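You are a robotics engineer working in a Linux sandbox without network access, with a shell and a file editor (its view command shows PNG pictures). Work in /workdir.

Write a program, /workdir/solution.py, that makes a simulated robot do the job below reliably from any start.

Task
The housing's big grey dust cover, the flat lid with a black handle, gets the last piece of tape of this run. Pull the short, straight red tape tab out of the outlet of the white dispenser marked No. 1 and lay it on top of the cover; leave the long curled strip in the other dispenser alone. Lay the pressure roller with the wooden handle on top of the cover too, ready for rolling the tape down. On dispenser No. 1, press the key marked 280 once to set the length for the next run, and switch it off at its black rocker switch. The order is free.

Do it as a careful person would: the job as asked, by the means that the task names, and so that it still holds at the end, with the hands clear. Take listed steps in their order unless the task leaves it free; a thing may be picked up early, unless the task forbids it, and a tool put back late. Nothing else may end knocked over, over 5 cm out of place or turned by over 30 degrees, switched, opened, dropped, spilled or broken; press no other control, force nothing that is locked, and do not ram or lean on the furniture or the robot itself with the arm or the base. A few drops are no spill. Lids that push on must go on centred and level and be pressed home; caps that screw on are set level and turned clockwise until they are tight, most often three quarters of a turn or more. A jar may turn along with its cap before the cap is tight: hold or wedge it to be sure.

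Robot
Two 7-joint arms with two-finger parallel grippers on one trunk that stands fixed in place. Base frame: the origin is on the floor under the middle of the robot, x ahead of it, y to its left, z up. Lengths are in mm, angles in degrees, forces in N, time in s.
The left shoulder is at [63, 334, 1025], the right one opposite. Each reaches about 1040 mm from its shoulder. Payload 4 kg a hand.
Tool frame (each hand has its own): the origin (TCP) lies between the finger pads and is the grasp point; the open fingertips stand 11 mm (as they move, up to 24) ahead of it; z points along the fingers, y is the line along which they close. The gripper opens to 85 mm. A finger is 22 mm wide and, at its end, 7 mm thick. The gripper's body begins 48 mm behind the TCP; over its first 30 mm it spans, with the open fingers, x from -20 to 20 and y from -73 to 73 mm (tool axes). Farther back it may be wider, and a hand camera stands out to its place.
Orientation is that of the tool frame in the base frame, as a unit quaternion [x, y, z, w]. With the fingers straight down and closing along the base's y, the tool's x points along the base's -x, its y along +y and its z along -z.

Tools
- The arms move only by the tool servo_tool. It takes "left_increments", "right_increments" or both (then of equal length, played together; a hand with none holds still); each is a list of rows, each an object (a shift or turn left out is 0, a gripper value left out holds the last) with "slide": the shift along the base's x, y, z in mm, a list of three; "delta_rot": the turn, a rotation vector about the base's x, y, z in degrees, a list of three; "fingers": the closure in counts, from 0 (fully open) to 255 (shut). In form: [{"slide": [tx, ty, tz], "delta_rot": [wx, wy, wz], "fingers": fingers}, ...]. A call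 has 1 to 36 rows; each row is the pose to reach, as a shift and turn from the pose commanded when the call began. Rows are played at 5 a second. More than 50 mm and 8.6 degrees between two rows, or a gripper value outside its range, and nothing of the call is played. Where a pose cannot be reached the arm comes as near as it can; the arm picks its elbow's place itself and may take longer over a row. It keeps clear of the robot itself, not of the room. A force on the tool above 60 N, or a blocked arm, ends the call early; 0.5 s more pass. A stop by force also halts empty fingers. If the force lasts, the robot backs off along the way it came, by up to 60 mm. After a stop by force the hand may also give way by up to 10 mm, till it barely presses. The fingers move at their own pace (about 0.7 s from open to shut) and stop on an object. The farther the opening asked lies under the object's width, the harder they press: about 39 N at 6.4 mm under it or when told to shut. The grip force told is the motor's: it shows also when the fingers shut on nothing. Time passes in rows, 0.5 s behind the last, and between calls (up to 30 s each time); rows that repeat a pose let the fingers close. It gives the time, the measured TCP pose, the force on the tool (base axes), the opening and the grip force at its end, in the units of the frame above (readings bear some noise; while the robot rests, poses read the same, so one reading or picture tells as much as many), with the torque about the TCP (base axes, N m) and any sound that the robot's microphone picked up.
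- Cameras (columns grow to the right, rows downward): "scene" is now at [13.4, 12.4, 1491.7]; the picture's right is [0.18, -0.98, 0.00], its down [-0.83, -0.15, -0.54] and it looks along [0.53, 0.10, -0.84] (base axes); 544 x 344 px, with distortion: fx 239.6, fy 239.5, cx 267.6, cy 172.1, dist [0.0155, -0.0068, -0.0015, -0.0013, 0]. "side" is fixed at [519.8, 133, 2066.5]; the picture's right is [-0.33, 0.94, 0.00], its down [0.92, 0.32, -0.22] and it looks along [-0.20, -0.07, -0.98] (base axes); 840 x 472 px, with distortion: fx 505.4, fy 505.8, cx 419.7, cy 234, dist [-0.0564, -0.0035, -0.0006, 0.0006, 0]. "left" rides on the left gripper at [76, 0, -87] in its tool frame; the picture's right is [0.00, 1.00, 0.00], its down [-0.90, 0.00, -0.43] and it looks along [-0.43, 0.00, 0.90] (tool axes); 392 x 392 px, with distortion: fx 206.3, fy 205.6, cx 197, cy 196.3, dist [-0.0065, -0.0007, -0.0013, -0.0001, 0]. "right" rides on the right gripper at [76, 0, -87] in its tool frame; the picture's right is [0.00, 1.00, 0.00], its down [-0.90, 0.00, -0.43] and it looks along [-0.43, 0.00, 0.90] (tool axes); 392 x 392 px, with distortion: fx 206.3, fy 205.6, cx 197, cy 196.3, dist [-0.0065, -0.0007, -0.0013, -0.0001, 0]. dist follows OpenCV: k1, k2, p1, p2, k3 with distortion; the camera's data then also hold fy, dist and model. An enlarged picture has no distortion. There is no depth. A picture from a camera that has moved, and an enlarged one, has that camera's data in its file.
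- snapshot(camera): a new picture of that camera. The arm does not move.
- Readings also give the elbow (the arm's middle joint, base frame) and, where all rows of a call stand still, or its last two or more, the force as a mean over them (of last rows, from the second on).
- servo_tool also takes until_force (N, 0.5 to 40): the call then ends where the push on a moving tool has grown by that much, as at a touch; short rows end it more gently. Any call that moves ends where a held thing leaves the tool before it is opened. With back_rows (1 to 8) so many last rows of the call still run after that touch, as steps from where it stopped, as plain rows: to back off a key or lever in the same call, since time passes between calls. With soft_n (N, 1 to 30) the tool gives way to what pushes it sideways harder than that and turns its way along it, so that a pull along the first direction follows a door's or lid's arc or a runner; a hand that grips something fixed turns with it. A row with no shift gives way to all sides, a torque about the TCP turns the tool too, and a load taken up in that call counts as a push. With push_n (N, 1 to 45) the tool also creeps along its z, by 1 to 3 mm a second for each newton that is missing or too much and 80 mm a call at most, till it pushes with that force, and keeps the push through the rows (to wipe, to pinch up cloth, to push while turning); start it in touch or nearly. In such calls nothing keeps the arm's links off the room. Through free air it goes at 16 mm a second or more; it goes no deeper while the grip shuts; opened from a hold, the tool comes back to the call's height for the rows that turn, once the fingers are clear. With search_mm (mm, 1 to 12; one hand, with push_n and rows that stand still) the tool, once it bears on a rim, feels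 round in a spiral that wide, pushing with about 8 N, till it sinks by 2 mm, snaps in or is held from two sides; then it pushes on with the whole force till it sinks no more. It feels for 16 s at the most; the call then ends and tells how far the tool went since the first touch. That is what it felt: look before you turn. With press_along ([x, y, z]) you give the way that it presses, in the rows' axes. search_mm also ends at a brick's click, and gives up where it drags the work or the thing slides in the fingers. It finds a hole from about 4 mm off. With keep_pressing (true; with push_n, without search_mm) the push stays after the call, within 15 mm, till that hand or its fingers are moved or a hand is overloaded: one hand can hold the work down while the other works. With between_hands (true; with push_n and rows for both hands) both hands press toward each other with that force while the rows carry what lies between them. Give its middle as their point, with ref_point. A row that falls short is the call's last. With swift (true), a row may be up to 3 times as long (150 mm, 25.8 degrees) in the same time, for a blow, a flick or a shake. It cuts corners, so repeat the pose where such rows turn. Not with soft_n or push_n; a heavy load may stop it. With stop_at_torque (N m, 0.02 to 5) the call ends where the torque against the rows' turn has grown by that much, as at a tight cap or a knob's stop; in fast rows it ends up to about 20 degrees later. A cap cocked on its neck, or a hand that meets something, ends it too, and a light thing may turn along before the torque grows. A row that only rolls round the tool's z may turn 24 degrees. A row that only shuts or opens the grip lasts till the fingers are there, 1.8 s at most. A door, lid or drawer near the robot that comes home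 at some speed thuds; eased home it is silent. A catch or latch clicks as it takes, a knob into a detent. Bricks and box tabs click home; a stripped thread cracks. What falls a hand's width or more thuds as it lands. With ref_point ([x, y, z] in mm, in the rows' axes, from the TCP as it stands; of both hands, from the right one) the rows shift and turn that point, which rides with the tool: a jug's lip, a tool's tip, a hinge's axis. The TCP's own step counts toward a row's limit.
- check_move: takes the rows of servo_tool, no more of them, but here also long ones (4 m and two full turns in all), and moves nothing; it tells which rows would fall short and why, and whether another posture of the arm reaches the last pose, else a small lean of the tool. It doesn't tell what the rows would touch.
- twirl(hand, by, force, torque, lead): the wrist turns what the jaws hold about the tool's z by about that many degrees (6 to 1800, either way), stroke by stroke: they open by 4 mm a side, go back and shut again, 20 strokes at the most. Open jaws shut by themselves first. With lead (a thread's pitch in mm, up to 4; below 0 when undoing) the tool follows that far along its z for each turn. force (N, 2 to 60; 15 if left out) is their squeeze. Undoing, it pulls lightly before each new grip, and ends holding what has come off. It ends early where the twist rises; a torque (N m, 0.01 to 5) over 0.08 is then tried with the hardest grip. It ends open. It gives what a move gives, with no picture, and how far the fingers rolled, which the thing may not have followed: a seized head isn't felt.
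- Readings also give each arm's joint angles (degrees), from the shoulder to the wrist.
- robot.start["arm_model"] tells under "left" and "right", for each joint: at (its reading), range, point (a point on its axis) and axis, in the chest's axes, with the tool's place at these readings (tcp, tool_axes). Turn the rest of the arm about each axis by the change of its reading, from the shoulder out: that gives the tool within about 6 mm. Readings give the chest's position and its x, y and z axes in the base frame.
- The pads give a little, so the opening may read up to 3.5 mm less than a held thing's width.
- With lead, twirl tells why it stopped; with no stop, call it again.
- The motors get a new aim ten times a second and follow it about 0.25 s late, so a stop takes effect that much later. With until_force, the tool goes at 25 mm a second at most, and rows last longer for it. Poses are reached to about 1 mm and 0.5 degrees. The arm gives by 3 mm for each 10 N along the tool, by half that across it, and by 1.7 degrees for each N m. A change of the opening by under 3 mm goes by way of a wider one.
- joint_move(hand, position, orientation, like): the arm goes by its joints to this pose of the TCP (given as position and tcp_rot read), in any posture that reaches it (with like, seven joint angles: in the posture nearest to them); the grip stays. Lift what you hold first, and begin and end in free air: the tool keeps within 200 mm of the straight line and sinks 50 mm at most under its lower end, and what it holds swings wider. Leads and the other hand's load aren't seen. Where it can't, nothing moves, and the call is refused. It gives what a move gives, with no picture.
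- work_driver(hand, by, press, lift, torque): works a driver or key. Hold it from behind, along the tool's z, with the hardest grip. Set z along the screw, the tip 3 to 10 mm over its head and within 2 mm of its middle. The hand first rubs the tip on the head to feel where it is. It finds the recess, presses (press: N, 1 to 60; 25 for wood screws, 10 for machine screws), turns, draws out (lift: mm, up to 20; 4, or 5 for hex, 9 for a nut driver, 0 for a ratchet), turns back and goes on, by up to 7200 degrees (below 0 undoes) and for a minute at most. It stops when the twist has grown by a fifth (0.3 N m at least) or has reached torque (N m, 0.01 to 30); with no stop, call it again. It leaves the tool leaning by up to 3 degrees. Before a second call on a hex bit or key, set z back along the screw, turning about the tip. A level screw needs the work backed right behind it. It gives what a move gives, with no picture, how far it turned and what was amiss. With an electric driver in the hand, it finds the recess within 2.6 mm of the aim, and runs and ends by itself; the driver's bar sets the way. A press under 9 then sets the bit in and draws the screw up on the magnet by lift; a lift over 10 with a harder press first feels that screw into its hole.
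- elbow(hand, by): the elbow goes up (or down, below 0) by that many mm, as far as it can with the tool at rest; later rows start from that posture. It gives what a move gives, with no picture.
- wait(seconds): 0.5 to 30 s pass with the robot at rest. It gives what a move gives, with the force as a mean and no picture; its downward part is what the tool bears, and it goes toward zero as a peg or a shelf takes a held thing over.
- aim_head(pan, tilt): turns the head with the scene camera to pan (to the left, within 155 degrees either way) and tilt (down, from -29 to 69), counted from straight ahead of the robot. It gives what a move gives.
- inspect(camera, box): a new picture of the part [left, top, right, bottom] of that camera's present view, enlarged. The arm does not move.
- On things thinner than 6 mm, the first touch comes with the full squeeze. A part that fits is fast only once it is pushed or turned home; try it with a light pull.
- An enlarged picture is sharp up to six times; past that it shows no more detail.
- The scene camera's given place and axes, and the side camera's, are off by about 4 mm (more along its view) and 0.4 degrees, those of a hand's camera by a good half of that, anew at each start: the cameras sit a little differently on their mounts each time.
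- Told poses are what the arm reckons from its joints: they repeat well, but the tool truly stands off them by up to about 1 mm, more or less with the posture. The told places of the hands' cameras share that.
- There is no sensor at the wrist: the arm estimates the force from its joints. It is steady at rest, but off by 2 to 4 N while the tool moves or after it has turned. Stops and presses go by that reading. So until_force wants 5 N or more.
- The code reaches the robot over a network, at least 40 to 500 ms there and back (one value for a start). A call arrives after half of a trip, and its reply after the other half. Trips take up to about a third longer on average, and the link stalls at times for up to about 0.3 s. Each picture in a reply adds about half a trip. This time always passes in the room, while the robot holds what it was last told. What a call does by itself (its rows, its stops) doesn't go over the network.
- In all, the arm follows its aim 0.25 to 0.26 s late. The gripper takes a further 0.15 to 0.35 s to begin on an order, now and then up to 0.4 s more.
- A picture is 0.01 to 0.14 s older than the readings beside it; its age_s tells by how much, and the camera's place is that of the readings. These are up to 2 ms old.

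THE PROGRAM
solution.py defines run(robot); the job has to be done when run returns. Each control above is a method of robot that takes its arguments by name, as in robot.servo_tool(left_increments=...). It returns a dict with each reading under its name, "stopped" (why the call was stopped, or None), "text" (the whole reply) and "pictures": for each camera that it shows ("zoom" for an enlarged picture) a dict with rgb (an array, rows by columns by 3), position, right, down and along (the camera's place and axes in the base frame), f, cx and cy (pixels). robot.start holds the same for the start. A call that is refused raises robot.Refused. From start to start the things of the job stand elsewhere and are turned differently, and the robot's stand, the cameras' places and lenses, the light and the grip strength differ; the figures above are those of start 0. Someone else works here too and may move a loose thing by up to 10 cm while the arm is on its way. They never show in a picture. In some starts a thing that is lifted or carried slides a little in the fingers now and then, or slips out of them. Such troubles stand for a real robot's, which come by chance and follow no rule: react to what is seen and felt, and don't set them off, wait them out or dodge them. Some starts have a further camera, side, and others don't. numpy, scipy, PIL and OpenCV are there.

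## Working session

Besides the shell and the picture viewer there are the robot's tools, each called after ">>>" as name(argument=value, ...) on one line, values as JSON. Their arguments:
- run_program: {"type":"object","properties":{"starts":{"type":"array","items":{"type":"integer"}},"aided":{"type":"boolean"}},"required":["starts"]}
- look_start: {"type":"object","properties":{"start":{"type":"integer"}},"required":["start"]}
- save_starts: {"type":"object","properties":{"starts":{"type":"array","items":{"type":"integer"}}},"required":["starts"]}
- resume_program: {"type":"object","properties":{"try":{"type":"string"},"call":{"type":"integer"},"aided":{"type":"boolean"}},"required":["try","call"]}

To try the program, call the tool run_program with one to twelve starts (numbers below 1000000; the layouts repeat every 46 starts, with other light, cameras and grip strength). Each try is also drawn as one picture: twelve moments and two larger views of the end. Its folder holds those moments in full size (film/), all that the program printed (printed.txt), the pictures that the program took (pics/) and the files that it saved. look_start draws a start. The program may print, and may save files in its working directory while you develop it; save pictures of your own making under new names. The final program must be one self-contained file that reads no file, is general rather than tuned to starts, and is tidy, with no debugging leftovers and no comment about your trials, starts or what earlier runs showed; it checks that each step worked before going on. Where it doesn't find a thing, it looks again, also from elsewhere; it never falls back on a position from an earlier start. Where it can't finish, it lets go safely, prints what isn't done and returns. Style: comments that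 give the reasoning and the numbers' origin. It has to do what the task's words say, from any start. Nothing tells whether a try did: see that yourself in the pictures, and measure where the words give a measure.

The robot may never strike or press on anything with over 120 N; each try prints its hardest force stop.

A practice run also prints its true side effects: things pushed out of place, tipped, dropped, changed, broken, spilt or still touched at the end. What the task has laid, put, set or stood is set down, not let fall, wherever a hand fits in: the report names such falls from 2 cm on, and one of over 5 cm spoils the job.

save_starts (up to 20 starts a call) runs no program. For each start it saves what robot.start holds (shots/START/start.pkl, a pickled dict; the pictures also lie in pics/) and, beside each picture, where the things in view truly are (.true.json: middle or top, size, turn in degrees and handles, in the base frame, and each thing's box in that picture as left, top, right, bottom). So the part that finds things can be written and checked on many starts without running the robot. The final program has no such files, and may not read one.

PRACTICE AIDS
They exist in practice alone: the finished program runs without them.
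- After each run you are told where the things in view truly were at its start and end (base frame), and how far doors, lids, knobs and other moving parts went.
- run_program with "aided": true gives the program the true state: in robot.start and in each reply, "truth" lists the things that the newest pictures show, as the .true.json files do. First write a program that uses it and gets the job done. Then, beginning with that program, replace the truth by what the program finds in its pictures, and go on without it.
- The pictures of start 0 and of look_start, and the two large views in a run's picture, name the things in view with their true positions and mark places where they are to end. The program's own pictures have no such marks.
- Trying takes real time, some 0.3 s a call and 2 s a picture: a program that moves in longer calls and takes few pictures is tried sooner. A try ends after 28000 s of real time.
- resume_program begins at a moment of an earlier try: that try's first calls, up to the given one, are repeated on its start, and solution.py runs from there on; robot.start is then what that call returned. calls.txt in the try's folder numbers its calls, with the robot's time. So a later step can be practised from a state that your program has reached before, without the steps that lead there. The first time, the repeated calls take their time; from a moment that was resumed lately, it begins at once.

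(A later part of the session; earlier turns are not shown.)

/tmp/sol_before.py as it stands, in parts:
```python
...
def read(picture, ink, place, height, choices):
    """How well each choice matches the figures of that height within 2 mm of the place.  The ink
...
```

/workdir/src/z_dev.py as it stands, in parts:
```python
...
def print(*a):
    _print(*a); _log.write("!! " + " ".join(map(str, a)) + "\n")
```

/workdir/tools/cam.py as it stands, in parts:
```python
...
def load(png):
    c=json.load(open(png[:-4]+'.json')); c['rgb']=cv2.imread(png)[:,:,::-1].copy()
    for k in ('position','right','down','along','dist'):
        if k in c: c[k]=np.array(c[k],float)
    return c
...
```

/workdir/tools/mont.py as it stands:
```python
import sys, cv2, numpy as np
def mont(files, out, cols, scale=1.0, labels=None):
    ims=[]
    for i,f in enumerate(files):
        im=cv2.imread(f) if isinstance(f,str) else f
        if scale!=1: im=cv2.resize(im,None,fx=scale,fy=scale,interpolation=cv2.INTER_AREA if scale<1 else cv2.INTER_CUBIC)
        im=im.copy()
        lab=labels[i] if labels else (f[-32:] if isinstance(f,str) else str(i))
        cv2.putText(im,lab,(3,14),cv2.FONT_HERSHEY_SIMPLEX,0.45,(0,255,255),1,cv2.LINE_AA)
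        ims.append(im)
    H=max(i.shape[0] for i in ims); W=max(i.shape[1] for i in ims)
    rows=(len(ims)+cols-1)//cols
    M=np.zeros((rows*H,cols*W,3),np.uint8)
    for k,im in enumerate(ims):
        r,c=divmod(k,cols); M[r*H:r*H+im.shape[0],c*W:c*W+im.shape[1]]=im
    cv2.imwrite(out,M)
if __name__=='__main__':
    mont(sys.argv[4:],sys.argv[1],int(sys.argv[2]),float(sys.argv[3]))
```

>>> run_program(starts=[39,40,41,42,43,44,45], aided=false)

```text
start 39: the program ran to its end; ended at 204 s after 116 calls; force stops 0; side effects: none; picture: runs/036_start39/film.png
truly, at the start (base frame, mm): tape tab middle [361.0, -159.0, 859.0], its own corners [[330.0, -153.0, 856.0], [333.0, -173.0, 856.0], [392.0, -165.0, 860.0], [389.0, -145.0, 860.0]], 100% lying open; dust cover middle [551.0, 441.0, 805.0], turned 96.0 degrees; pressure roller middle [482.0, -5.0, 793.0], turned 0.0 degrees; first dispenser short length key middle [475.0, -202.0, 936.0], slid to -0.0 (shut 0.0, open 2.0); first dispenser power switch middle [412.0, -211.0, 939.0], turned to 7.0 degrees (shut -7.0, open 7.0); first dispenser roller knob middle [408.0, -153.0, 946.0], turned to 70.0 degrees (shut -70.0, open 70.0); first dispenser feed key middle [437.0, -207.0, 936.0], slid to -0.0 (shut 0.0, open 2.0); first dispenser tab length key middle [456.0, -205.0, 936.0], slid to -0.0 (shut 0.0, open 2.0); second dispenser roller knob middle [426.0, -293.0, 946.0], turned to 70.0 degrees (shut -70.0, open 70.0); first dispenser long length key middle [494.0, -200.0, 936.0], slid to -0.0 (shut 0.0, open 2.0); second dispenser power switch middle [430.0, -351.0, 939.0], turned to 7.0 degrees (shut -7.0, open 7.0); first dispenser mode switch middle [548.0, -193.0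, 939.0], turned to -7.0 degrees (shut -7.0, open 7.0); second dispenser feed key middle [455.0, -347.0, 936.0], slid to -0.0 (shut 0.0, open 2.0); second dispenser tab length key middle [474.0, -345.0, 936.0], slid to -0.0 (shut 0.0, open 2.0); second dispenser short length key middle [493.0, -342.0, 936.0], slid to -0.0 (shut 0.0, open 2.0); second dispenser long length key middle [512.0, -340.0, 936.0], slid to -0.0 (shut 0.0, open 2.0)
truly, at the end (base frame, mm): tape tab middle [476.0, 318.0, 783.0], its own corners [[446.0, 326.0, 783.0], [447.0, 306.0, 783.0], [507.0, 311.0, 783.0], [505.0, 331.0, 783.0]], 100% lying open; dust cover middle [551.0, 441.0, 805.0], turned 96.0 degrees; pressure roller middle [562.0, 206.0, 796.0], turned 31.0 degrees; first dispenser short length key middle [475.0, -202.0, 936.0], slid to -0.0 (shut 0.0, open 2.0); first dispenser power switch middle [412.0, -211.0, 939.0], turned to -7.0 degrees (shut -7.0, open 7.0); second dispenser power switch middle [430.0, -351.0, 939.0], turned to 7.0 degrees (shut -7.0, open 7.0); second dispenser roller knob middle [426.0, -293.0, 946.0], turned to 70.0 degrees (shut -70.0, open 70.0); second dispenser feed key middle [455.0, -347.0, 936.0], slid to -0.0 (shut 0.0, open 2.0); second dispenser tab length key middle [474.0, -345.0, 936.0], slid to -0.0 (shut 0.0, open 2.0); second dispenser short length key middle [493.0, -342.0, 936.0], slid to -0.0 (shut 0.0, open 2.0); second dispenser long length key middle [512.0, -340.0, 936.0], slid to -0.0 (shut 0.0, open 2.0); first dispenser feed key middle [437.0, -207.0, 936.0], slid to -0.0 (shut 0.0, open 2.0); second dispenser mode switch middle [566.0, -333.0, 939.0], turned to -7.0 degrees (shut -7.0, open 7.0); first dispenser tab length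 key middle [456.0, -205.0, 936.0], slid to -0.0 (shut 0.0, open 2.0); first dispenser roller knob middle [408.0, -153.0, 946.0], turned to 70.0 degrees (shut -70.0, open 70.0); first dispenser long length key middle [494.0, -200.0, 936.0], slid to -0.0 (shut 0.0, open 2.0)
truly, parts that move: first dispenser short length key slides from 0 (shut) to 2 (open) mm: -0 at the start, -0 to -0 on the way, -0 at the end; first dispenser power switch turns from -7 (shut) to 7 (open) degrees: 7 at the start, -7 to 7 on the way, -7 at the end; first dispenser roller knob turns from -70 (shut) to 70 (open) degrees: 70 at the start, 70 to 70 on the way, 70 at the end; first dispenser feed key slides from 0 (shut) to 2 (open) mm: -0 at the start, -0 to -0 on the way, -0 at the end; first dispenser tab length key slides from 0 (shut) to 2 (open) mm: -0 at the start, -0 to -0 on the way, -0 at the end; second dispenser roller knob turns from -70 (shut) to 70 (open) degrees: 70 at the start, 70 to 70 on the way, 70 at the end; first dispenser long length key slides from 0 (shut) to 2 (open) mm: -0 at the start, -0 to -0 on the way, -0 at the end; second dispenser power switch turns from -7 (shut) to 7 (open) degrees: 7 at the start, 7 to 7 on the way, 7 at the end
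All done.

start 40: the program ran to its end; ended at 241 s after 119 calls; force stops 0; side effects: none; picture: runs/036_start40/film.png
truly, at the start (base frame, mm): tape tab middle [311.0, -159.0, 859.0], its own corners [[280.0, -153.0, 856.0], [283.0, -173.0, 856.0], [342.0, -165.0, 860.0], [339.0, -145.0, 860.0]], 100% lying open; dust cover middle [483.0, 457.0, 805.0], turned -86.0 degrees; pressure roller middle [432.0, -5.0, 793.0], turned 0.0 degrees; first dispenser short length key middle [425.0, -202.0, 936.0], slid to -0.0 (shut 0.0, open 2.0); first dispenser power switch middle [362.0, -211.0, 939.0], turned to 7.0 degrees (shut -7.0, open 7.0); first dispenser roller knob middle [358.0, -153.0, 946.0], turned to 70.0 degrees (shut -70.0, open 70.0); first dispenser feed key middle [387.0, -207.0, 936.0], slid to -0.0 (shut 0.0, open 2.0); first dispenser tab length key middle [406.0, -205.0, 936.0], slid to -0.0 (shut 0.0, open 2.0); first dispenser long length key middle [444.0, -200.0, 936.0], slid to -0.0 (shut 0.0, open 2.0); second dispenser roller knob middle [376.0, -293.0, 946.0], turned to 70.0 degrees (shut -70.0, open 70.0); first dispenser mode switch middle [498.0, -193.0, 939.0], turned to -7.0 degrees (shut -7.0, open 7.0); first dispenser reel hub middle [515.0, -138.0, 910.0], turned to 0.0 degrees (shut 0.0, open 360.0); second dispenser power switch middle [380.0, -351.0, 939.0], turned to 7.0 degrees (shut -7.0, open 7.0); second dispenser feed key middle [405.0, -347.0, 936.0], slid to -0.0 (shut 0.0, open 2.0); second dispenser tab length key middle [424.0, -345.0, 936.0], slid to -0.0 (shut 0.0, open 2.0); second dispenser short length key middle [443.0, -342.0, 936.0], slid to -0.0 (shut 0.0, open 2.0)
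truly, at the end (base frame, mm): tape tab middle [392.0, 337.0, 783.0], its own corners [[362.0, 344.0, 783.0], [366.0, 324.0, 783.0], [421.0, 328.0, 783.0], [421.0, 348.0, 783.0]], 100% lying open; dust cover middle [483.0, 457.0, 805.0], turned -86.0 degrees; pressure roller middle [481.0, 224.0, 796.0], turned 29.0 degrees; first dispenser short length key middle [425.0, -202.0, 936.0], slid to -0.0 (shut 0.0, open 2.0); first dispenser power switch middle [362.0, -211.0, 939.0], turned to -7.0 degrees (shut -7.0, open 7.0); second dispenser power switch middle [380.0, -351.0, 939.0], turned to 7.0 degrees (shut -7.0, open 7.0); second dispenser feed key middle [405.0, -347.0, 936.0], slid to -0.0 (shut 0.0, open 2.0); second dispenser roller knob middle [376.0, -293.0, 946.0], turned to 70.0 degrees (shut -70.0, open 70.0); second dispenser tab length key middle [424.0, -345.0, 936.0], slid to -0.0 (shut 0.0, open 2.0); second dispenser short length key middle [443.0, -342.0, 936.0], slid to -0.0 (shut 0.0, open 2.0); second dispenser long length key middle [462.0, -340.0, 936.0], slid to -0.0 (shut 0.0, open 2.0); second dispenser mode switch middle [516.0, -333.0, 939.0], turned to -7.0 degrees (shut -7.0, open 7.0); first dispenser feed key middle [387.0, -207.0, 936.0], slid to -0.0 (shut 0.0, open 2.0); first dispenser tab length key middle [406.0, -205.0, 936.0], slid to -0.0 (shut 0.0, open 2.0); first dispenser long length key middle [444.0, -200.0, 936.0], slid to -0.0 (shut 0.0, open 2.0); first dispenser roller knob middle [358.0, -153.0, 946.0], turned to 70.0 degrees (shut -70.0, open 70.0)
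truly, parts that move: first dispenser short length key slides from 0 (shut) to 2 (open) mm: -0 at the start, -0 to -0 on the way, -0 at the end; first dispenser power switch turns from -7 (shut) to 7 (open) degrees: 7 at the start, -7 to 7 on the way, -7 at the end; first dispenser roller knob turns from -70 (shut) to 70 (open) degrees: 70 at the start, 70 to 70 on the way, 70 at the end; first dispenser feed key slides from 0 (shut) to 2 (open) mm: -0 at the start, -0 to -0 on the way, -0 at the end; first dispenser tab length key slides from 0 (shut) to 2 (open) mm: -0 at the start, -0 to -0 on the way, -0 at the end; first dispenser long length key slides from 0 (shut) to 2 (open) mm: -0 at the start, -0 to -0 on the way, -0 at the end; second dispenser roller knob turns from -70 (shut) to 70 (open) degrees: 70 at the start, 70 to 70 on the way, 70 at the end; first dispenser mode switch turns from -7 (shut) to 7 (open) degrees: -7 at the start, -7 to -7 on the way, -7 at the end
All done.

start 41: the program ran to its end; ended at 194 s after 116 calls; force stops 0; side effects: none; picture: runs/036_start41/film.png
truly, at the start (base frame, mm): tape tab middle [361.0, -259.0, 859.0], its own corners [[330.0, -253.0, 856.0], [333.0, -273.0, 856.0], [392.0, -265.0, 860.0], [389.0, -245.0, 860.0]], 100% lying open; dust cover middle [570.0, 300.0, 806.0], turned -90.0 degrees; pressure roller middle [461.0, -112.0, 793.0], turned -172.0 degrees; first dispenser short length key middle [475.0, -302.0, 936.0], slid to -0.0 (shut 0.0, open 2.0); first dispenser power switch middle [412.0, -311.0, 939.0], turned to 7.0 degrees (shut -7.0, open 7.0); first dispenser roller knob middle [408.0, -253.0, 946.0], turned to 70.0 degrees (shut -70.0, open 70.0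); first dispenser feed key middle [437.0, -307.0, 936.0], slid to -0.0 (shut 0.0, open 2.0); first dispenser tab length key middle [456.0, -305.0, 936.0], slid to -0.0 (shut 0.0, open 2.0); second dispenser roller knob middle [426.0, -393.0, 946.0], turned to 70.0 degrees (shut -70.0, open 70.0); first dispenser long length key middle [494.0, -300.0, 936.0], slid to -0.0 (shut 0.0, open 2.0); first dispenser mode switch middle [548.0, -293.0, 939.0], turned to -7.0 degrees (shut -7.0, open 7.0); second dispenser power switch middle [430.0, -451.0, 939.0], turned to 7.0 degrees (shut -7.0, open 7.0); second dispenser feed key middle [455.0, -447.0, 936.0], slid to -0.0 (shut 0.0, open 2.0); pressure roller wheel middle [382.0, -123.0, 796.0], turned to 9.3 degrees (shut 0.0, open 360.0); second dispenser tab length key middle [474.0, -445.0, 936.0], slid to -0.0 (shut 0.0, open 2.0); first dispenser reel hub middle [565.0, -238.0, 910.0], turned to 0.0 degrees (shut 0.0, open 360.0)
truly, at the end (base frame, mm): tape tab middle [479.0, 200.0, 783.0], its own corners [[450.0, 210.0, 783.0], [451.0, 190.0, 783.0], [507.0, 188.0, 783.0], [509.0, 208.0, 783.0]], 100% lying open; dust cover middle [570.0, 300.0, 806.0], turned -90.0 degrees; pressure roller middle [566.0, 83.0, 796.0], turned -153.0 degrees; first dispenser short length key middle [475.0, -302.0, 936.0], slid to -0.0 (shut 0.0, open 2.0); first dispenser power switch middle [412.0, -311.0, 939.0], turned to -7.0 degrees (shut -7.0, open 7.0); second dispenser roller knob middle [426.0, -393.0, 946.0], turned to 70.0 degrees (shut -70.0, open 70.0); second dispenser power switch middle [430.0, -451.0, 939.0], turned to 7.0 degrees (shut -7.0, open 7.0); second dispenser feed key middle [455.0, -447.0, 936.0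], slid to -0.0 (shut 0.0, open 2.0); second dispenser tab length key middle [474.0, -445.0, 936.0], slid to -0.0 (shut 0.0, open 2.0); first dispenser feed key middle [437.0, -307.0, 936.0], slid to -0.0 (shut 0.0, open 2.0); second dispenser short length key middle [493.0, -442.0, 936.0], slid to -0.0 (shut 0.0, open 2.0); first dispenser roller knob middle [408.0, -253.0, 946.0], turned to 70.0 degrees (shut -70.0, open 70.0); first dispenser tab length key middle [456.0, -305.0, 936.0], slid to -0.0 (shut 0.0, open 2.0); second dispenser long length key middle [512.0, -440.0, 936.0], slid to -0.0 (shut 0.0, open 2.0); first dispenser long length key middle [494.0, -300.0, 936.0], slid to -0.0 (shut 0.0, open 2.0); second dispenser mode switch middle [566.0, -433.0, 939.0], turned to -7.0 degrees (shut -7.0, open 7.0)
truly, parts that move: first dispenser short length key slides from 0 (shut) to 2 (open) mm: -0 at the start, -0 to -0 on the way, -0 at the end; first dispenser power switch turns from -7 (shut) to 7 (open) degrees: 7 at the start, -7 to 7 on the way, -7 at the end; first dispenser roller knob turns from -70 (shut) to 70 (open) degrees: 70 at the start, 70 to 70 on the way, 70 at the end; first dispenser feed key slides from 0 (shut) to 2 (open) mm: -0 at the start, -0 to -0 on the way, -0 at the end; first dispenser tab length key slides from 0 (shut) to 2 (open) mm: -0 at the start, -0 to -0 on the way, -0 at the end; second dispenser roller knob turns from -70 (shut) to 70 (open) degrees: 70 at the start, 70 to 70 on the way, 70 at the end; first dispenser long length key slides from 0 (shut) to 2 (open) mm: -0 at the start, -0 to -0 on the way, -0 at the end; first dispenser mode switch turns from -7 (shut) to 7 (open) degrees: -7 at the start, -7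 to -7 on the way, -7 at the end
All done.

start 42: the program ran to its end; ended at 220 s after 116 calls; force stops 0; side effects: none; picture: runs/036_start42/film.png
truly, at the start (base frame, mm): tape tab middle [411.0, -209.0, 859.0], its own corners [[380.0, -203.0, 856.0], [383.0, -223.0, 856.0], [442.0, -215.0, 860.0], [439.0, -195.0, 860.0]], 100% lying open; dust cover middle [620.0, 350.0, 806.0], turned -90.0 degrees; pressure roller middle [500.0, -52.0, 790.0], turned 168.0 degrees; first dispenser short length key middle [525.0, -252.0, 936.0], slid to -0.0 (shut 0.0, open 2.0); first dispenser power switch middle [462.0, -261.0, 939.0], turned to 7.0 degrees (shut -7.0, open 7.0); first dispenser roller knob middle [458.0, -203.0, 946.0], turned to 70.0 degrees (shut -70.0, open 70.0); first dispenser feed key middle [487.0, -257.0, 936.0], slid to -0.0 (shut 0.0, open 2.0); first dispenser tab length key middle [506.0, -255.0, 936.0], slid to -0.0 (shut 0.0, open 2.0); second dispenser roller knob middle [476.0, -343.0, 946.0], turned to 70.0 degrees (shut -70.0, open 70.0); first dispenser long length key middle [544.0, -250.0, 936.0], slid to -0.0 (shut 0.0, open 2.0); second dispenser power switch middle [480.0, -401.0, 939.0], turned to 7.0 degrees (shut -7.0, open 7.0); first dispenser mode switch middle [598.0, -243.0, 939.0], turned to -7.0 degrees (shut -7.0, open 7.0); second dispenser feed key middle [505.0, -397.0, 936.0], slid to -0.0 (shut 0.0, open 2.0); second dispenser tab length key middle [524.0, -395.0, 936.0], slid to -0.0 (shut 0.0, open 2.0); second dispenser short length key middle [543.0, -392.0, 936.0], slid to -0.0 (shut 0.0, open 2.0); second dispenser long length key middle [562.0, -390.0, 936.0], slid to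 -0.0 (shut 0.0, open 2.0)
truly, at the end (base frame, mm): tape tab middle [524.0, 233.0, 783.0], its own corners [[494.0, 242.0, 783.0], [494.0, 222.0, 783.0], [554.0, 224.0, 783.0], [553.0, 244.0, 783.0]], 100% lying open; dust cover middle [620.0, 350.0, 806.0], turned -90.0 degrees; pressure roller middle [605.0, 119.0, 796.0], turned -155.0 degrees; first dispenser short length key middle [525.0, -252.0, 936.0], slid to -0.0 (shut 0.0, open 2.0); first dispenser power switch middle [462.0, -261.0, 939.0], turned to -7.0 degrees (shut -7.0, open 7.0); second dispenser power switch middle [480.0, -401.0, 939.0], turned to 7.0 degrees (shut -7.0, open 7.0); second dispenser roller knob middle [476.0, -343.0, 946.0], turned to 70.0 degrees (shut -70.0, open 70.0); second dispenser feed key middle [505.0, -397.0, 936.0], slid to -0.0 (shut 0.0, open 2.0); second dispenser tab length key middle [524.0, -395.0, 936.0], slid to -0.0 (shut 0.0, open 2.0); second dispenser short length key middle [543.0, -392.0, 936.0], slid to -0.0 (shut 0.0, open 2.0); first dispenser feed key middle [487.0, -257.0, 936.0], slid to -0.0 (shut 0.0, open 2.0); second dispenser long length key middle [562.0, -390.0, 936.0], slid to -0.0 (shut 0.0, open 2.0); first dispenser roller knob middle [458.0, -203.0, 946.0], turned to 70.0 degrees (shut -70.0, open 70.0); first dispenser tab length key middle [506.0, -255.0, 936.0], slid to -0.0 (shut 0.0, open 2.0); first dispenser long length key middle [544.0, -250.0, 936.0], slid to -0.0 (shut 0.0, open 2.0); second dispenser mode switch middle [616.0, -383.0, 939.0], turned to -7.0 degrees (shut -7.0, open 7.0)
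truly, parts that move: first dispenser short length key slides from 0 (shut) to 2 (open) mm: -0 at the start, -0 to -0 on the way, -0 at the end; first dispenser power switch turns from -7 (shut) to 7 (open) degrees: 7 at the start, -7 to 7 on the way, -7 at the end; first dispenser roller knob turns from -70 (shut) to 70 (open) degrees: 70 at the start, 70 to 70 on the way, 70 at the end; first dispenser feed key slides from 0 (shut) to 2 (open) mm: -0 at the start, -0 to -0 on the way, -0 at the end; first dispenser tab length key slides from 0 (shut) to 2 (open) mm: -0 at the start, -0 to -0 on the way, -0 at the end; second dispenser roller knob turns from -70 (shut) to 70 (open) degrees: 70 at the start, 70 to 70 on the way, 70 at the end; first dispenser long length key slides from 0 (shut) to 2 (open) mm: -0 at the start, -0 to -0 on the way, -0 at the end; second dispenser power switch turns from -7 (shut) to 7 (open) degrees: 7 at the start, 7 to 7 on the way, 7 at the end
All done.

start 43: the program ran to its end; ended at 216 s after 116 calls; force stops 0; side effects: none; picture: runs/036_start43/film.png
truly, at the start (base frame, mm): tape tab middle [411.0, -159.0, 859.0], its own corners [[380.0, -153.0, 856.0], [383.0, -173.0, 856.0], [442.0, -165.0, 860.0], [439.0, -145.0, 860.0]], 100% lying open; dust cover middle [620.0, 400.0, 806.0], turned -90.0 degrees; pressure roller middle [510.0, -8.0, 793.0], turned 5.0 degrees; first dispenser short length key middle [525.0, -202.0, 936.0], slid to -0.0 (shut 0.0, open 2.0); first dispenser power switch middle [462.0, -211.0, 939.0], turned to 7.0 degrees (shut -7.0, open 7.0); first dispenser roller knob middle [458.0, -153.0, 946.0], turned to 70.0 degrees (shut -70.0, open 70.0); first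 dispenser feed key middle [487.0, -207.0, 936.0], slid to -0.0 (shut 0.0, open 2.0); first dispenser tab length key middle [506.0, -205.0, 936.0], slid to -0.0 (shut 0.0, open 2.0); second dispenser roller knob middle [476.0, -293.0, 946.0], turned to 70.0 degrees (shut -70.0, open 70.0); first dispenser long length key middle [544.0, -200.0, 936.0], slid to -0.0 (shut 0.0, open 2.0); second dispenser power switch middle [480.0, -351.0, 939.0], turned to 7.0 degrees (shut -7.0, open 7.0); first dispenser mode switch middle [598.0, -193.0, 939.0], turned to -7.0 degrees (shut -7.0, open 7.0); second dispenser feed key middle [505.0, -347.0, 936.0], slid to -0.0 (shut 0.0, open 2.0); second dispenser tab length key middle [524.0, -345.0, 936.0], slid to -0.0 (shut 0.0, open 2.0); second dispenser short length key middle [543.0, -342.0, 936.0], slid to -0.0 (shut 0.0, open 2.0); first tape dispenser middle [533.0, -159.0, 857.0], turned -82.0 degrees
truly, at the end (base frame, mm): tape tab middle [530.0, 283.0, 783.0], its own corners [[501.0, 293.0, 783.0], [500.0, 274.0, 783.0], [560.0, 273.0, 783.0], [560.0, 293.0, 783.0]], 100% lying open; dust cover middle [620.0, 400.0, 806.0], turned -90.0 degrees; pressure roller middle [608.0, 164.0, 796.0], turned 25.0 degrees; first dispenser short length key middle [525.0, -202.0, 936.0], slid to -0.0 (shut 0.0, open 2.0); first dispenser power switch middle [462.0, -211.0, 939.0], turned to -7.0 degrees (shut -7.0, open 7.0); second dispenser power switch middle [480.0, -351.0, 939.0], turned to 7.0 degrees (shut -7.0, open 7.0); second dispenser roller knob middle [476.0, -293.0, 946.0], turned to 70.0 degrees (shut -70.0, open 70.0); second dispenser feed key middle [505.0, -347.0, 936.0], slid to -0.0 (shut 0.0, open 2.0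); second dispenser tab length key middle [524.0, -345.0, 936.0], slid to -0.0 (shut 0.0, open 2.0); second dispenser short length key middle [543.0, -342.0, 936.0], slid to -0.0 (shut 0.0, open 2.0); second dispenser long length key middle [562.0, -340.0, 936.0], slid to -0.0 (shut 0.0, open 2.0); first dispenser feed key middle [487.0, -207.0, 936.0], slid to -0.0 (shut 0.0, open 2.0); first dispenser tab length key middle [506.0, -205.0, 936.0], slid to -0.0 (shut 0.0, open 2.0); first dispenser roller knob middle [458.0, -153.0, 946.0], turned to 70.0 degrees (shut -70.0, open 70.0); second dispenser mode switch middle [616.0, -333.0, 939.0], turned to -7.0 degrees (shut -7.0, open 7.0); first dispenser long length key middle [544.0, -200.0, 936.0], slid to -0.0 (shut 0.0, open 2.0)
truly, parts that move: first dispenser short length key slides from 0 (shut) to 2 (open) mm: -0 at the start, -0 to -0 on the way, -0 at the end; first dispenser power switch turns from -7 (shut) to 7 (open) degrees: 7 at the start, -7 to 7 on the way, -7 at the end; first dispenser roller knob turns from -70 (shut) to 70 (open) degrees: 70 at the start, 70 to 70 on the way, 70 at the end; first dispenser feed key slides from 0 (shut) to 2 (open) mm: -0 at the start, -0 to -0 on the way, -0 at the end; first dispenser tab length key slides from 0 (shut) to 2 (open) mm: -0 at the start, -0 to -0 on the way, -0 at the end; second dispenser roller knob turns from -70 (shut) to 70 (open) degrees: 70 at the start, 70 to 70 on the way, 70 at the end; first dispenser long length key slides from 0 (shut) to 2 (open) mm: -0 at the start, -0 to -0 on the way, -0 at the end; second dispenser power switch turns from -7 (shut) to 7 (open) degrees: 7 at the start, 7 to 7 on the way, 7 at the end
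All done.

start 44: the program ran to its end; ended at 255 s after 122 calls; force stops 0; side effects: none; picture: runs/036_start44/film.png
truly, at the start (base frame, mm): tape tab middle [411.0, -209.0, 859.0], its own corners [[380.0, -203.0, 856.0], [383.0, -223.0, 856.0], [442.0, -215.0, 860.0], [439.0, -195.0, 860.0]], 100% lying open; dust cover middle [620.0, 350.0, 806.0], turned -90.0 degrees; pressure roller middle [520.0, -65.0, 793.0], turned 10.0 degrees; first dispenser short length key middle [525.0, -252.0, 936.0], slid to -0.0 (shut 0.0, open 2.0); first dispenser power switch middle [462.0, -261.0, 939.0], turned to 7.0 degrees (shut -7.0, open 7.0); first dispenser roller knob middle [458.0, -203.0, 946.0], turned to 70.0 degrees (shut -70.0, open 70.0); first dispenser feed key middle [487.0, -257.0, 936.0], slid to -0.0 (shut 0.0, open 2.0); first dispenser tab length key middle [506.0, -255.0, 936.0], slid to -0.0 (shut 0.0, open 2.0); first dispenser long length key middle [544.0, -250.0, 936.0], slid to -0.0 (shut 0.0, open 2.0); second dispenser roller knob middle [476.0, -343.0, 946.0], turned to 70.0 degrees (shut -70.0, open 70.0); first dispenser mode switch middle [598.0, -243.0, 939.0], turned to -7.0 degrees (shut -7.0, open 7.0); second dispenser power switch middle [480.0, -401.0, 939.0], turned to 7.0 degrees (shut -7.0, open 7.0); first tape dispenser middle [533.0, -209.0, 857.0], turned -82.0 degrees; first dispenser reel hub middle [615.0, -188.0, 910.0], turned to 0.0 degrees (shut 0.0, open 360.0); second dispenser feed key middle [505.0, -397.0, 936.0], slid to -0.0 (shut 0.0, open 2.0); second dispenser tab length key middle [524.0, -395.0, 936.0], slid to -0.0 (shut 0.0, open 2.0)
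truly, at the end (base frame, mm): tape tab middle [539.0, 243.0, 783.0], its own corners [[509.0, 254.0, 783.0], [509.0, 234.0, 783.0], [568.0, 232.0, 783.0], [568.0, 252.0, 783.0]], 100% lying open; dust cover middle [620.0, 350.0, 806.0], turned -90.0 degrees; pressure roller middle [608.0, 120.0, 796.0], turned 25.0 degrees; first dispenser short length key middle [525.0, -252.0, 936.0], slid to -0.0 (shut 0.0, open 2.0); first dispenser power switch middle [462.0, -261.0, 939.0], turned to -7.0 degrees (shut -7.0, open 7.0); second dispenser power switch middle [480.0, -401.0, 939.0], turned to 7.0 degrees (shut -7.0, open 7.0); second dispenser roller knob middle [476.0, -343.0, 946.0], turned to 70.0 degrees (shut -70.0, open 70.0); second dispenser feed key middle [505.0, -397.0, 936.0], slid to -0.0 (shut 0.0, open 2.0); second dispenser tab length key middle [524.0, -395.0, 936.0], slid to -0.0 (shut 0.0, open 2.0); second dispenser short length key middle [543.0, -392.0, 936.0], slid to -0.0 (shut 0.0, open 2.0); first dispenser feed key middle [487.0, -257.0, 936.0], slid to -0.0 (shut 0.0, open 2.0); second dispenser long length key middle [562.0, -390.0, 936.0], slid to -0.0 (shut 0.0, open 2.0); first dispenser roller knob middle [458.0, -203.0, 946.0], turned to 70.0 degrees (shut -70.0, open 70.0); first dispenser tab length key middle [506.0, -255.0, 936.0], slid to -0.0 (shut 0.0, open 2.0); first dispenser long length key middle [544.0, -250.0, 936.0], slid to -0.0 (shut 0.0, open 2.0); second dispenser mode switch middle [616.0, -383.0, 939.0], turned to -7.0 degrees (shut -7.0, open 7.0)
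truly, parts that move: first dispenser short length key slides from 0 (shut) to 2 (open) mm: -0 at the start, -0 to -0 on the way, -0 at the end; first dispenser power switch turns from -7 (shut) to 7 (open) degrees: 7 at the start, -7 to 7 on the way, -7 at the end; first dispenser roller knob turns from -70 (shut) to 70 (open) degrees: 70 at the start, 70 to 70 on the way, 70 at the end; first dispenser feed key slides from 0 (shut) to 2 (open) mm: -0 at the start, -0 to -0 on the way, -0 at the end; first dispenser tab length key slides from 0 (shut) to 2 (open) mm: -0 at the start, -0 to -0 on the way, -0 at the end; first dispenser long length key slides from 0 (shut) to 2 (open) mm: -0 at the start, -0 to -0 on the way, -0 at the end; second dispenser roller knob turns from -70 (shut) to 70 (open) degrees: 70 at the start, 70 to 70 on the way, 70 at the end; first dispenser mode switch turns from -7 (shut) to 7 (open) degrees: -7 at the start, -7 to -7 on the way, -7 at the end
All done.

start 45: the program ran to its end; ended at 214 s after 116 calls; force stops 0; side effects: none; picture: runs/036_start45/film.png
truly, at the start (base frame, mm): tape tab middle [311.0, -159.0, 859.0], its own corners [[280.0, -153.0, 856.0], [283.0, -173.0, 856.0], [342.0, -165.0, 860.0], [339.0, -145.0, 860.0]], 100% lying open; dust cover middle [520.0, 400.0, 806.0], turned -90.0 degrees; pressure roller middle [413.0, 4.0, 793.0], turned 3.0 degrees; first dispenser short length key middle [425.0, -202.0, 936.0], slid to -0.0 (shut 0.0, open 2.0); first dispenser power switch middle [362.0, -211.0, 939.0], turned to 7.0 degrees (shut -7.0, open 7.0); first dispenser roller knob middle [358.0, -153.0, 946.0], turned to 70.0 degrees (shut -70.0, open 70.0); first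 dispenser feed key middle [387.0, -207.0, 936.0], slid to -0.0 (shut 0.0, open 2.0); first dispenser tab length key middle [406.0, -205.0, 936.0], slid to -0.0 (shut 0.0, open 2.0); first dispenser long length key middle [444.0, -200.0, 936.0], slid to -0.0 (shut 0.0, open 2.0); second dispenser roller knob middle [376.0, -293.0, 946.0], turned to 70.0 degrees (shut -70.0, open 70.0); first dispenser mode switch middle [498.0, -193.0, 939.0], turned to -7.0 degrees (shut -7.0, open 7.0); first dispenser reel hub middle [515.0, -138.0, 910.0], turned to 0.0 degrees (shut 0.0, open 360.0); second dispenser power switch middle [380.0, -351.0, 939.0], turned to 7.0 degrees (shut -7.0, open 7.0); second dispenser feed key middle [405.0, -347.0, 936.0], slid to -0.0 (shut 0.0, open 2.0); second dispenser tab length key middle [424.0, -345.0, 936.0], slid to -0.0 (shut 0.0, open 2.0); second dispenser short length key middle [443.0, -342.0, 936.0], slid to -0.0 (shut 0.0, open 2.0)
truly, at the end (base frame, mm): tape tab middle [425.0, 293.0, 783.0], its own corners [[395.0, 303.0, 783.0], [395.0, 284.0, 783.0], [455.0, 283.0, 783.0], [454.0, 303.0, 783.0]], 100% lying open; dust cover middle [520.0, 400.0, 806.0], turned -90.0 degrees; pressure roller middle [496.0, 173.0, 796.0], turned 23.0 degrees; first dispenser short length key middle [425.0, -202.0, 936.0], slid to -0.0 (shut 0.0, open 2.0); first dispenser power switch middle [362.0, -211.0, 939.0], turned to -7.0 degrees (shut -7.0, open 7.0); second dispenser power switch middle [380.0, -351.0, 939.0], turned to 7.0 degrees (shut -7.0, open 7.0); second dispenser feed key middle [405.0, -347.0, 936.0], slid to -0.0 (shut 0.0, open 2.0); second dispenser roller knob middle [376.0, -293.0, 946.0], turned to 70.0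 degrees (shut -70.0, open 70.0); second dispenser tab length key middle [424.0, -345.0, 936.0], slid to -0.0 (shut 0.0, open 2.0); second dispenser short length key middle [443.0, -342.0, 936.0], slid to -0.0 (shut 0.0, open 2.0); second dispenser long length key middle [462.0, -340.0, 936.0], slid to -0.0 (shut 0.0, open 2.0); second dispenser mode switch middle [516.0, -333.0, 939.0], turned to -7.0 degrees (shut -7.0, open 7.0); first dispenser feed key middle [387.0, -207.0, 936.0], slid to -0.0 (shut 0.0, open 2.0); first dispenser tab length key middle [406.0, -205.0, 936.0], slid to -0.0 (shut 0.0, open 2.0); first dispenser long length key middle [444.0, -200.0, 936.0], slid to -0.0 (shut 0.0, open 2.0); first dispenser roller knob middle [358.0, -153.0, 946.0], turned to 70.0 degrees (shut -70.0, open 70.0)
truly, parts that move: first dispenser short length key slides from 0 (shut) to 2 (open) mm: -0 at the start, -0 to -0 on the way, -0 at the end; first dispenser power switch turns from -7 (shut) to 7 (open) degrees: 7 at the start, -7 to 7 on the way, -7 at the end; first dispenser roller knob turns from -70 (shut) to 70 (open) degrees: 70 at the start, 70 to 70 on the way, 70 at the end; first dispenser feed key slides from 0 (shut) to 2 (open) mm: -0 at the start, -0 to -0 on the way, -0 at the end; first dispenser tab length key slides from 0 (shut) to 2 (open) mm: -0 at the start, -0 to -0 on the way, -0 at the end; first dispenser long length key slides from 0 (shut) to 2 (open) mm: -0 at the start, -0 to -0 on the way, -0 at the end; second dispenser roller knob turns from -70 (shut) to 70 (open) degrees: 70 at the start, 70 to 70 on the way, 70 at the end; first dispenser mode switch turns from -7 (shut) to 7 (open) degrees: -7 at the start, -7 to -7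 on the way, -7 at the end
All done.
```

```bash
cd /workdir && cat tools/cam.py | head -20; cat > /tmp/chk.py <<'EOF'
import glob, json, re, numpy as np
from PIL import Image
key={32:(475,-252),33:(475,-252),34:(475,-252),35:(475,-252),36:(425,-252),37:(475,-202),38:(525,-202),39:(475,-202),40:(425,-202),41:(475,-302),42:(525,-252),43:(525,-202),44:(525,-252),45:(425,-202)}
ends=[];keys=[]
for s in range(32,46):
    d=(glob.glob(f'runs/031_start{s}')+glob.glob(f'runs/036_start{s}'))[0]
    rs=sorted(glob.glob(d+'/pics/*_right.json'))[1:]
    out=[]
    for r in rs:
        j=json.load(open(r))
        p=np.array(j['position']); right=np.array(j['right']); down=np.array(j['down']); along=np.array(j['along'])
        # tool axes from the camera's axes
        C=np.array([[0,1,0],[-0.90,0,-0.43],[-0.43,0,0.90]]); C=C/np.linalg.norm(C,axis=1,keepdims=True)
        A=np.array([right,down,along]).T@C
        tcp=p-A@np.array([76,0,-87.])
        if tcp[2]<1030: out.append((r,tcp))
    print(s,[np.round(t[:2]-key[s],1).tolist() for _,t in out], open(d+'/printed.txt').read().strip())
    keys.append(out[0][0].replace('.json','.png'))
    ends.append(sorted(glob.glob(d+'/pics/*_scene.png'))[-1])
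def mont(fs,cols,crop,out,scale=1):
    ims=[Image.open(f).convert('RGB').crop(crop) for f in fs]
    w,h=ims[0].size; w,h=int(w*scale),int(h*scale)
    M=Image.new('RGB',(w*cols,h*((len(ims)+cols-1)//cols)))
    for i,im in enumerate(ims): M.paste(im.resize((w,h)),(i%cols*w,i//cols*h))
    M.save(out)
mont(ends,3,(30,60,480,270),'/tmp/ends.png',1.1)
EOF
python3 /tmp/chk.py; for s in 40 44; do echo "-- $s"; diff <(cut -d' ' -f4- runs/036_start39/calls.txt) <(cut -d' ' -f4- runs/036_start$s/calls.txt) | tr '\n' ' '; echo; done; ls runs/036_start44/pics/*left.png runs/031_start37/pics/*left.png
```

```text
import json, cv2, numpy as np
def load(png):
    c=json.load(open(png[:-4]+'.json')); c['rgb']=cv2.imread(png)[:,:,::-1].copy()
    for k in ('position','right','down','along','dist'):
        if k in c: c[k]=np.array(c[k],float)
    return c
def project(c,P):
    d=np.asarray(P,float)-c['position']; z=d@c['along']; x=d@c['right']/z; y=d@c['down']/z
    if 'dist' in c:
        k1,k2,p1,p2,k3=c['dist']; r2=x*x+y*y; g=1+r2*(k1+r2*(k2+r2*k3))
        x,y=x*g+2*p1*x*y+p2*(r2+2*x*x), y*g+p1*(r2+2*y*y)+2*p2*x*y
    return np.stack([c['cx']+c['f']*x,c['cy']+c.get('fy',c['f'])*y],-1)
def rect(c,O,ex,ey,xr,yr,res):
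    xs=np.arange(xr[0],xr[1],res); ys=np.arange(yr[0],yr[1],res)
    P=np.asarray(O)+xs[None,:,None]*np.asarray(ex)+ys[:,None,None]*np.asarray(ey)
    m=project(c,P).astype(np.float32)
    return cv2.remap(c['rgb'],m[...,0],m[...,1],cv2.INTER_CUBIC)
32 [[0.3, -1.8], [-55.6, -9.5]] All done.
33 [[0.6, 1.3], [-56.5, -7.8]] All done.
34 [[-0.1, -1.6], [-56.7, -8.6]] All done.
35 [[0.2, 0.3], [-56.3, -7.4]] All done.
36 [[-0.9, -0.4], [-57.0, -7.9]] All done.
37 [[-0.7, -0.8], [-57.8, -8.1]] All done.
38 [[-0.4, -0.6], [-58.3, -8.7]] All done.
39 [[1.2, 0.3], [-56.4, -7.4]] All done.
40 [[-1.3, -1.4], [-57.6, -8.8]] All done.
41 [[-1.7, -0.2], [-57.7, -8.4]] All done.
42 [[2.0, 0.1], [-55.6, -7.2]] All done.
43 [[1.8, -0.2], [-56.4, -7.3]] All done.
44 [[-1.5, 0.9], [-57.9, -7.6]] All done.
45 [[1.5, 0.1], [-56.2, -7.6]] All done.
-- 40
114a115,117 > inspect > aim_head > snapshot 
-- 44
54a55,60 > snapshot > servo_tool > servo_tool > servo_tool > snapshot > servo_tool 
runs/031_start37/pics/000_left.png
runs/031_start37/pics/059_left.png
runs/031_start37/pics/065_left.png
runs/031_start37/pics/067_left.png
runs/031_start37/pics/073_left.png
runs/031_start37/pics/077_left.png
runs/031_start37/pics/079_left.png
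runs/036_start44/pics/000_left.png
runs/036_start44/pics/061_left.png
runs/036_start44/pics/066_left.png
runs/036_start44/pics/068_left.png
runs/036_start44/pics/074_left.png
runs/036_start44/pics/078_left.png
runs/036_start44/pics/080_left.png
```

View /tmp/ends.png

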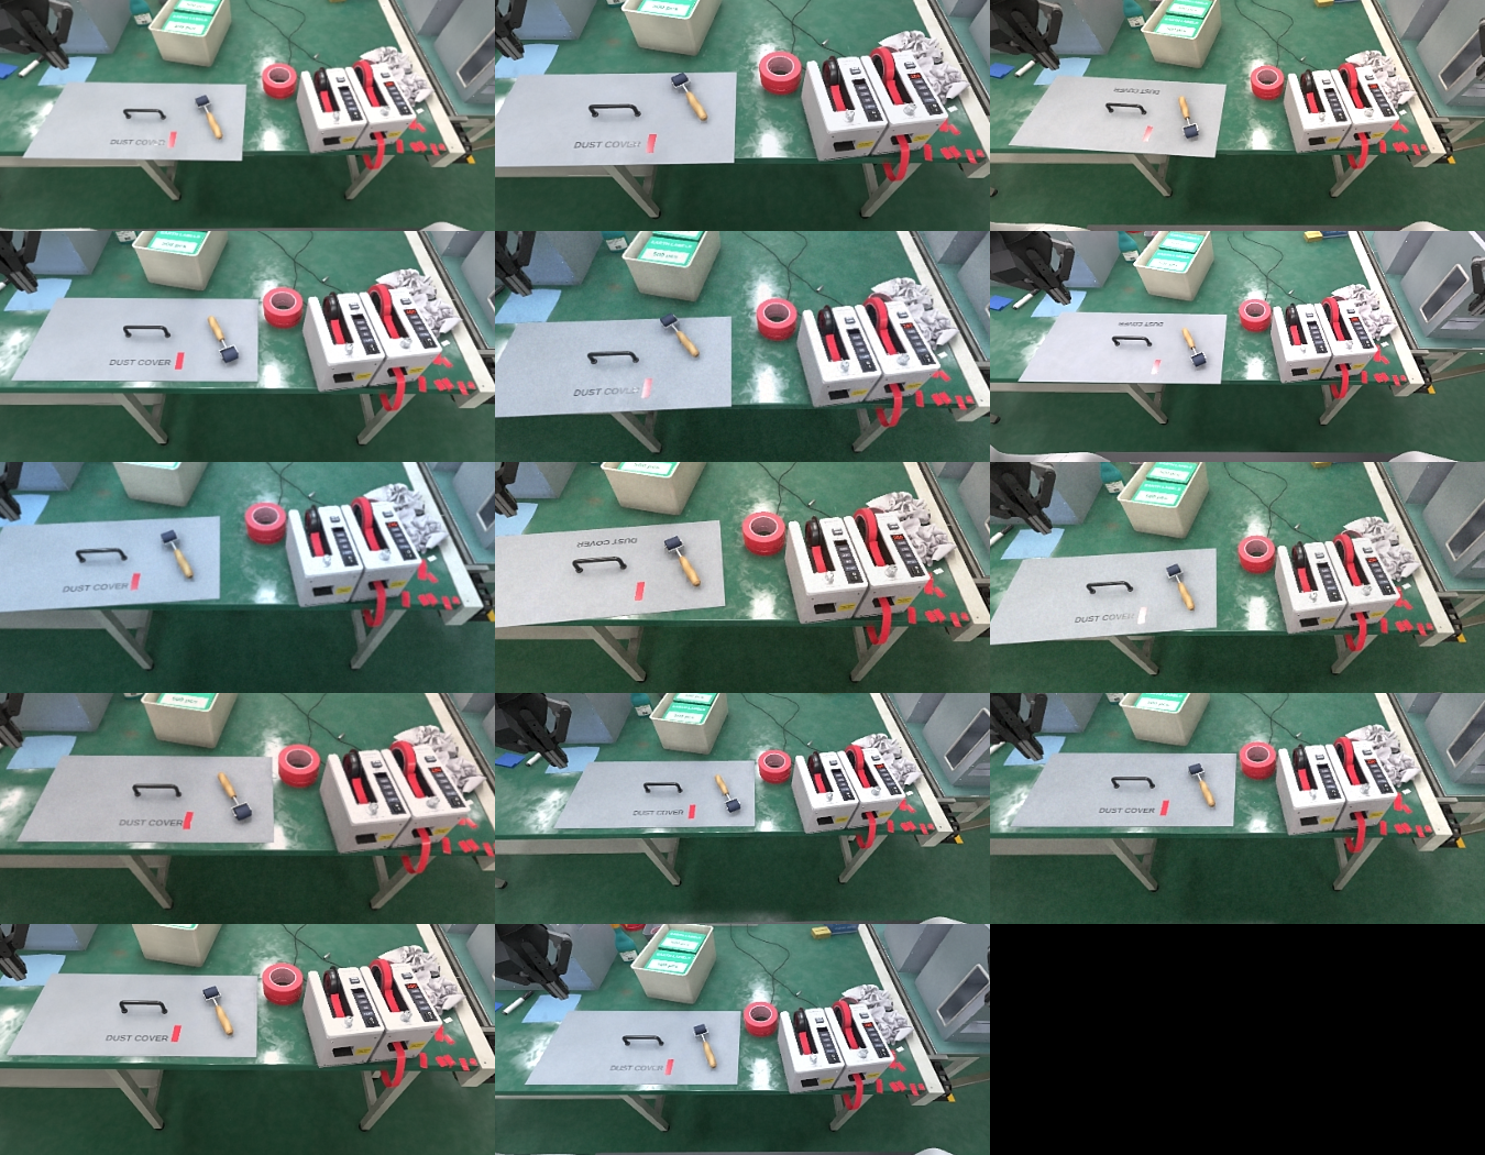

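```bash
cd /workdir && python3 tools/mont.py /tmp/m.png 4 0.9 runs/031_start37/pics/0{59,65,67,73}_left.png runs/036_start44/pics/0{61,66,68,74}_left.png && cmp solution.py runs/036_start45/solution.py && echo identical && grep -n -i -E "truth|open\(|\bstart [0-9]|trial|debug|imwrite|log" solution.py; python3 -m pyflakes solution.py 2>&1 | head; awk 'length>100' solution.py | wc -l
```

```text
identical
150:    """Red against green and green against blue as log ratios, which shade leaves alone, and the
153:    red, green, blue = np.log(rgb).transpose(2, 0, 1)
185:    plan = cv2.morphologyEx(plan, cv2.MORPH_OPEN, np.ones((3, 3), np.uint8))
770:        round err opposite ways, so the truth lies midway; the deck's height is felt."""
python3.13: No module named pyflakes
0
```

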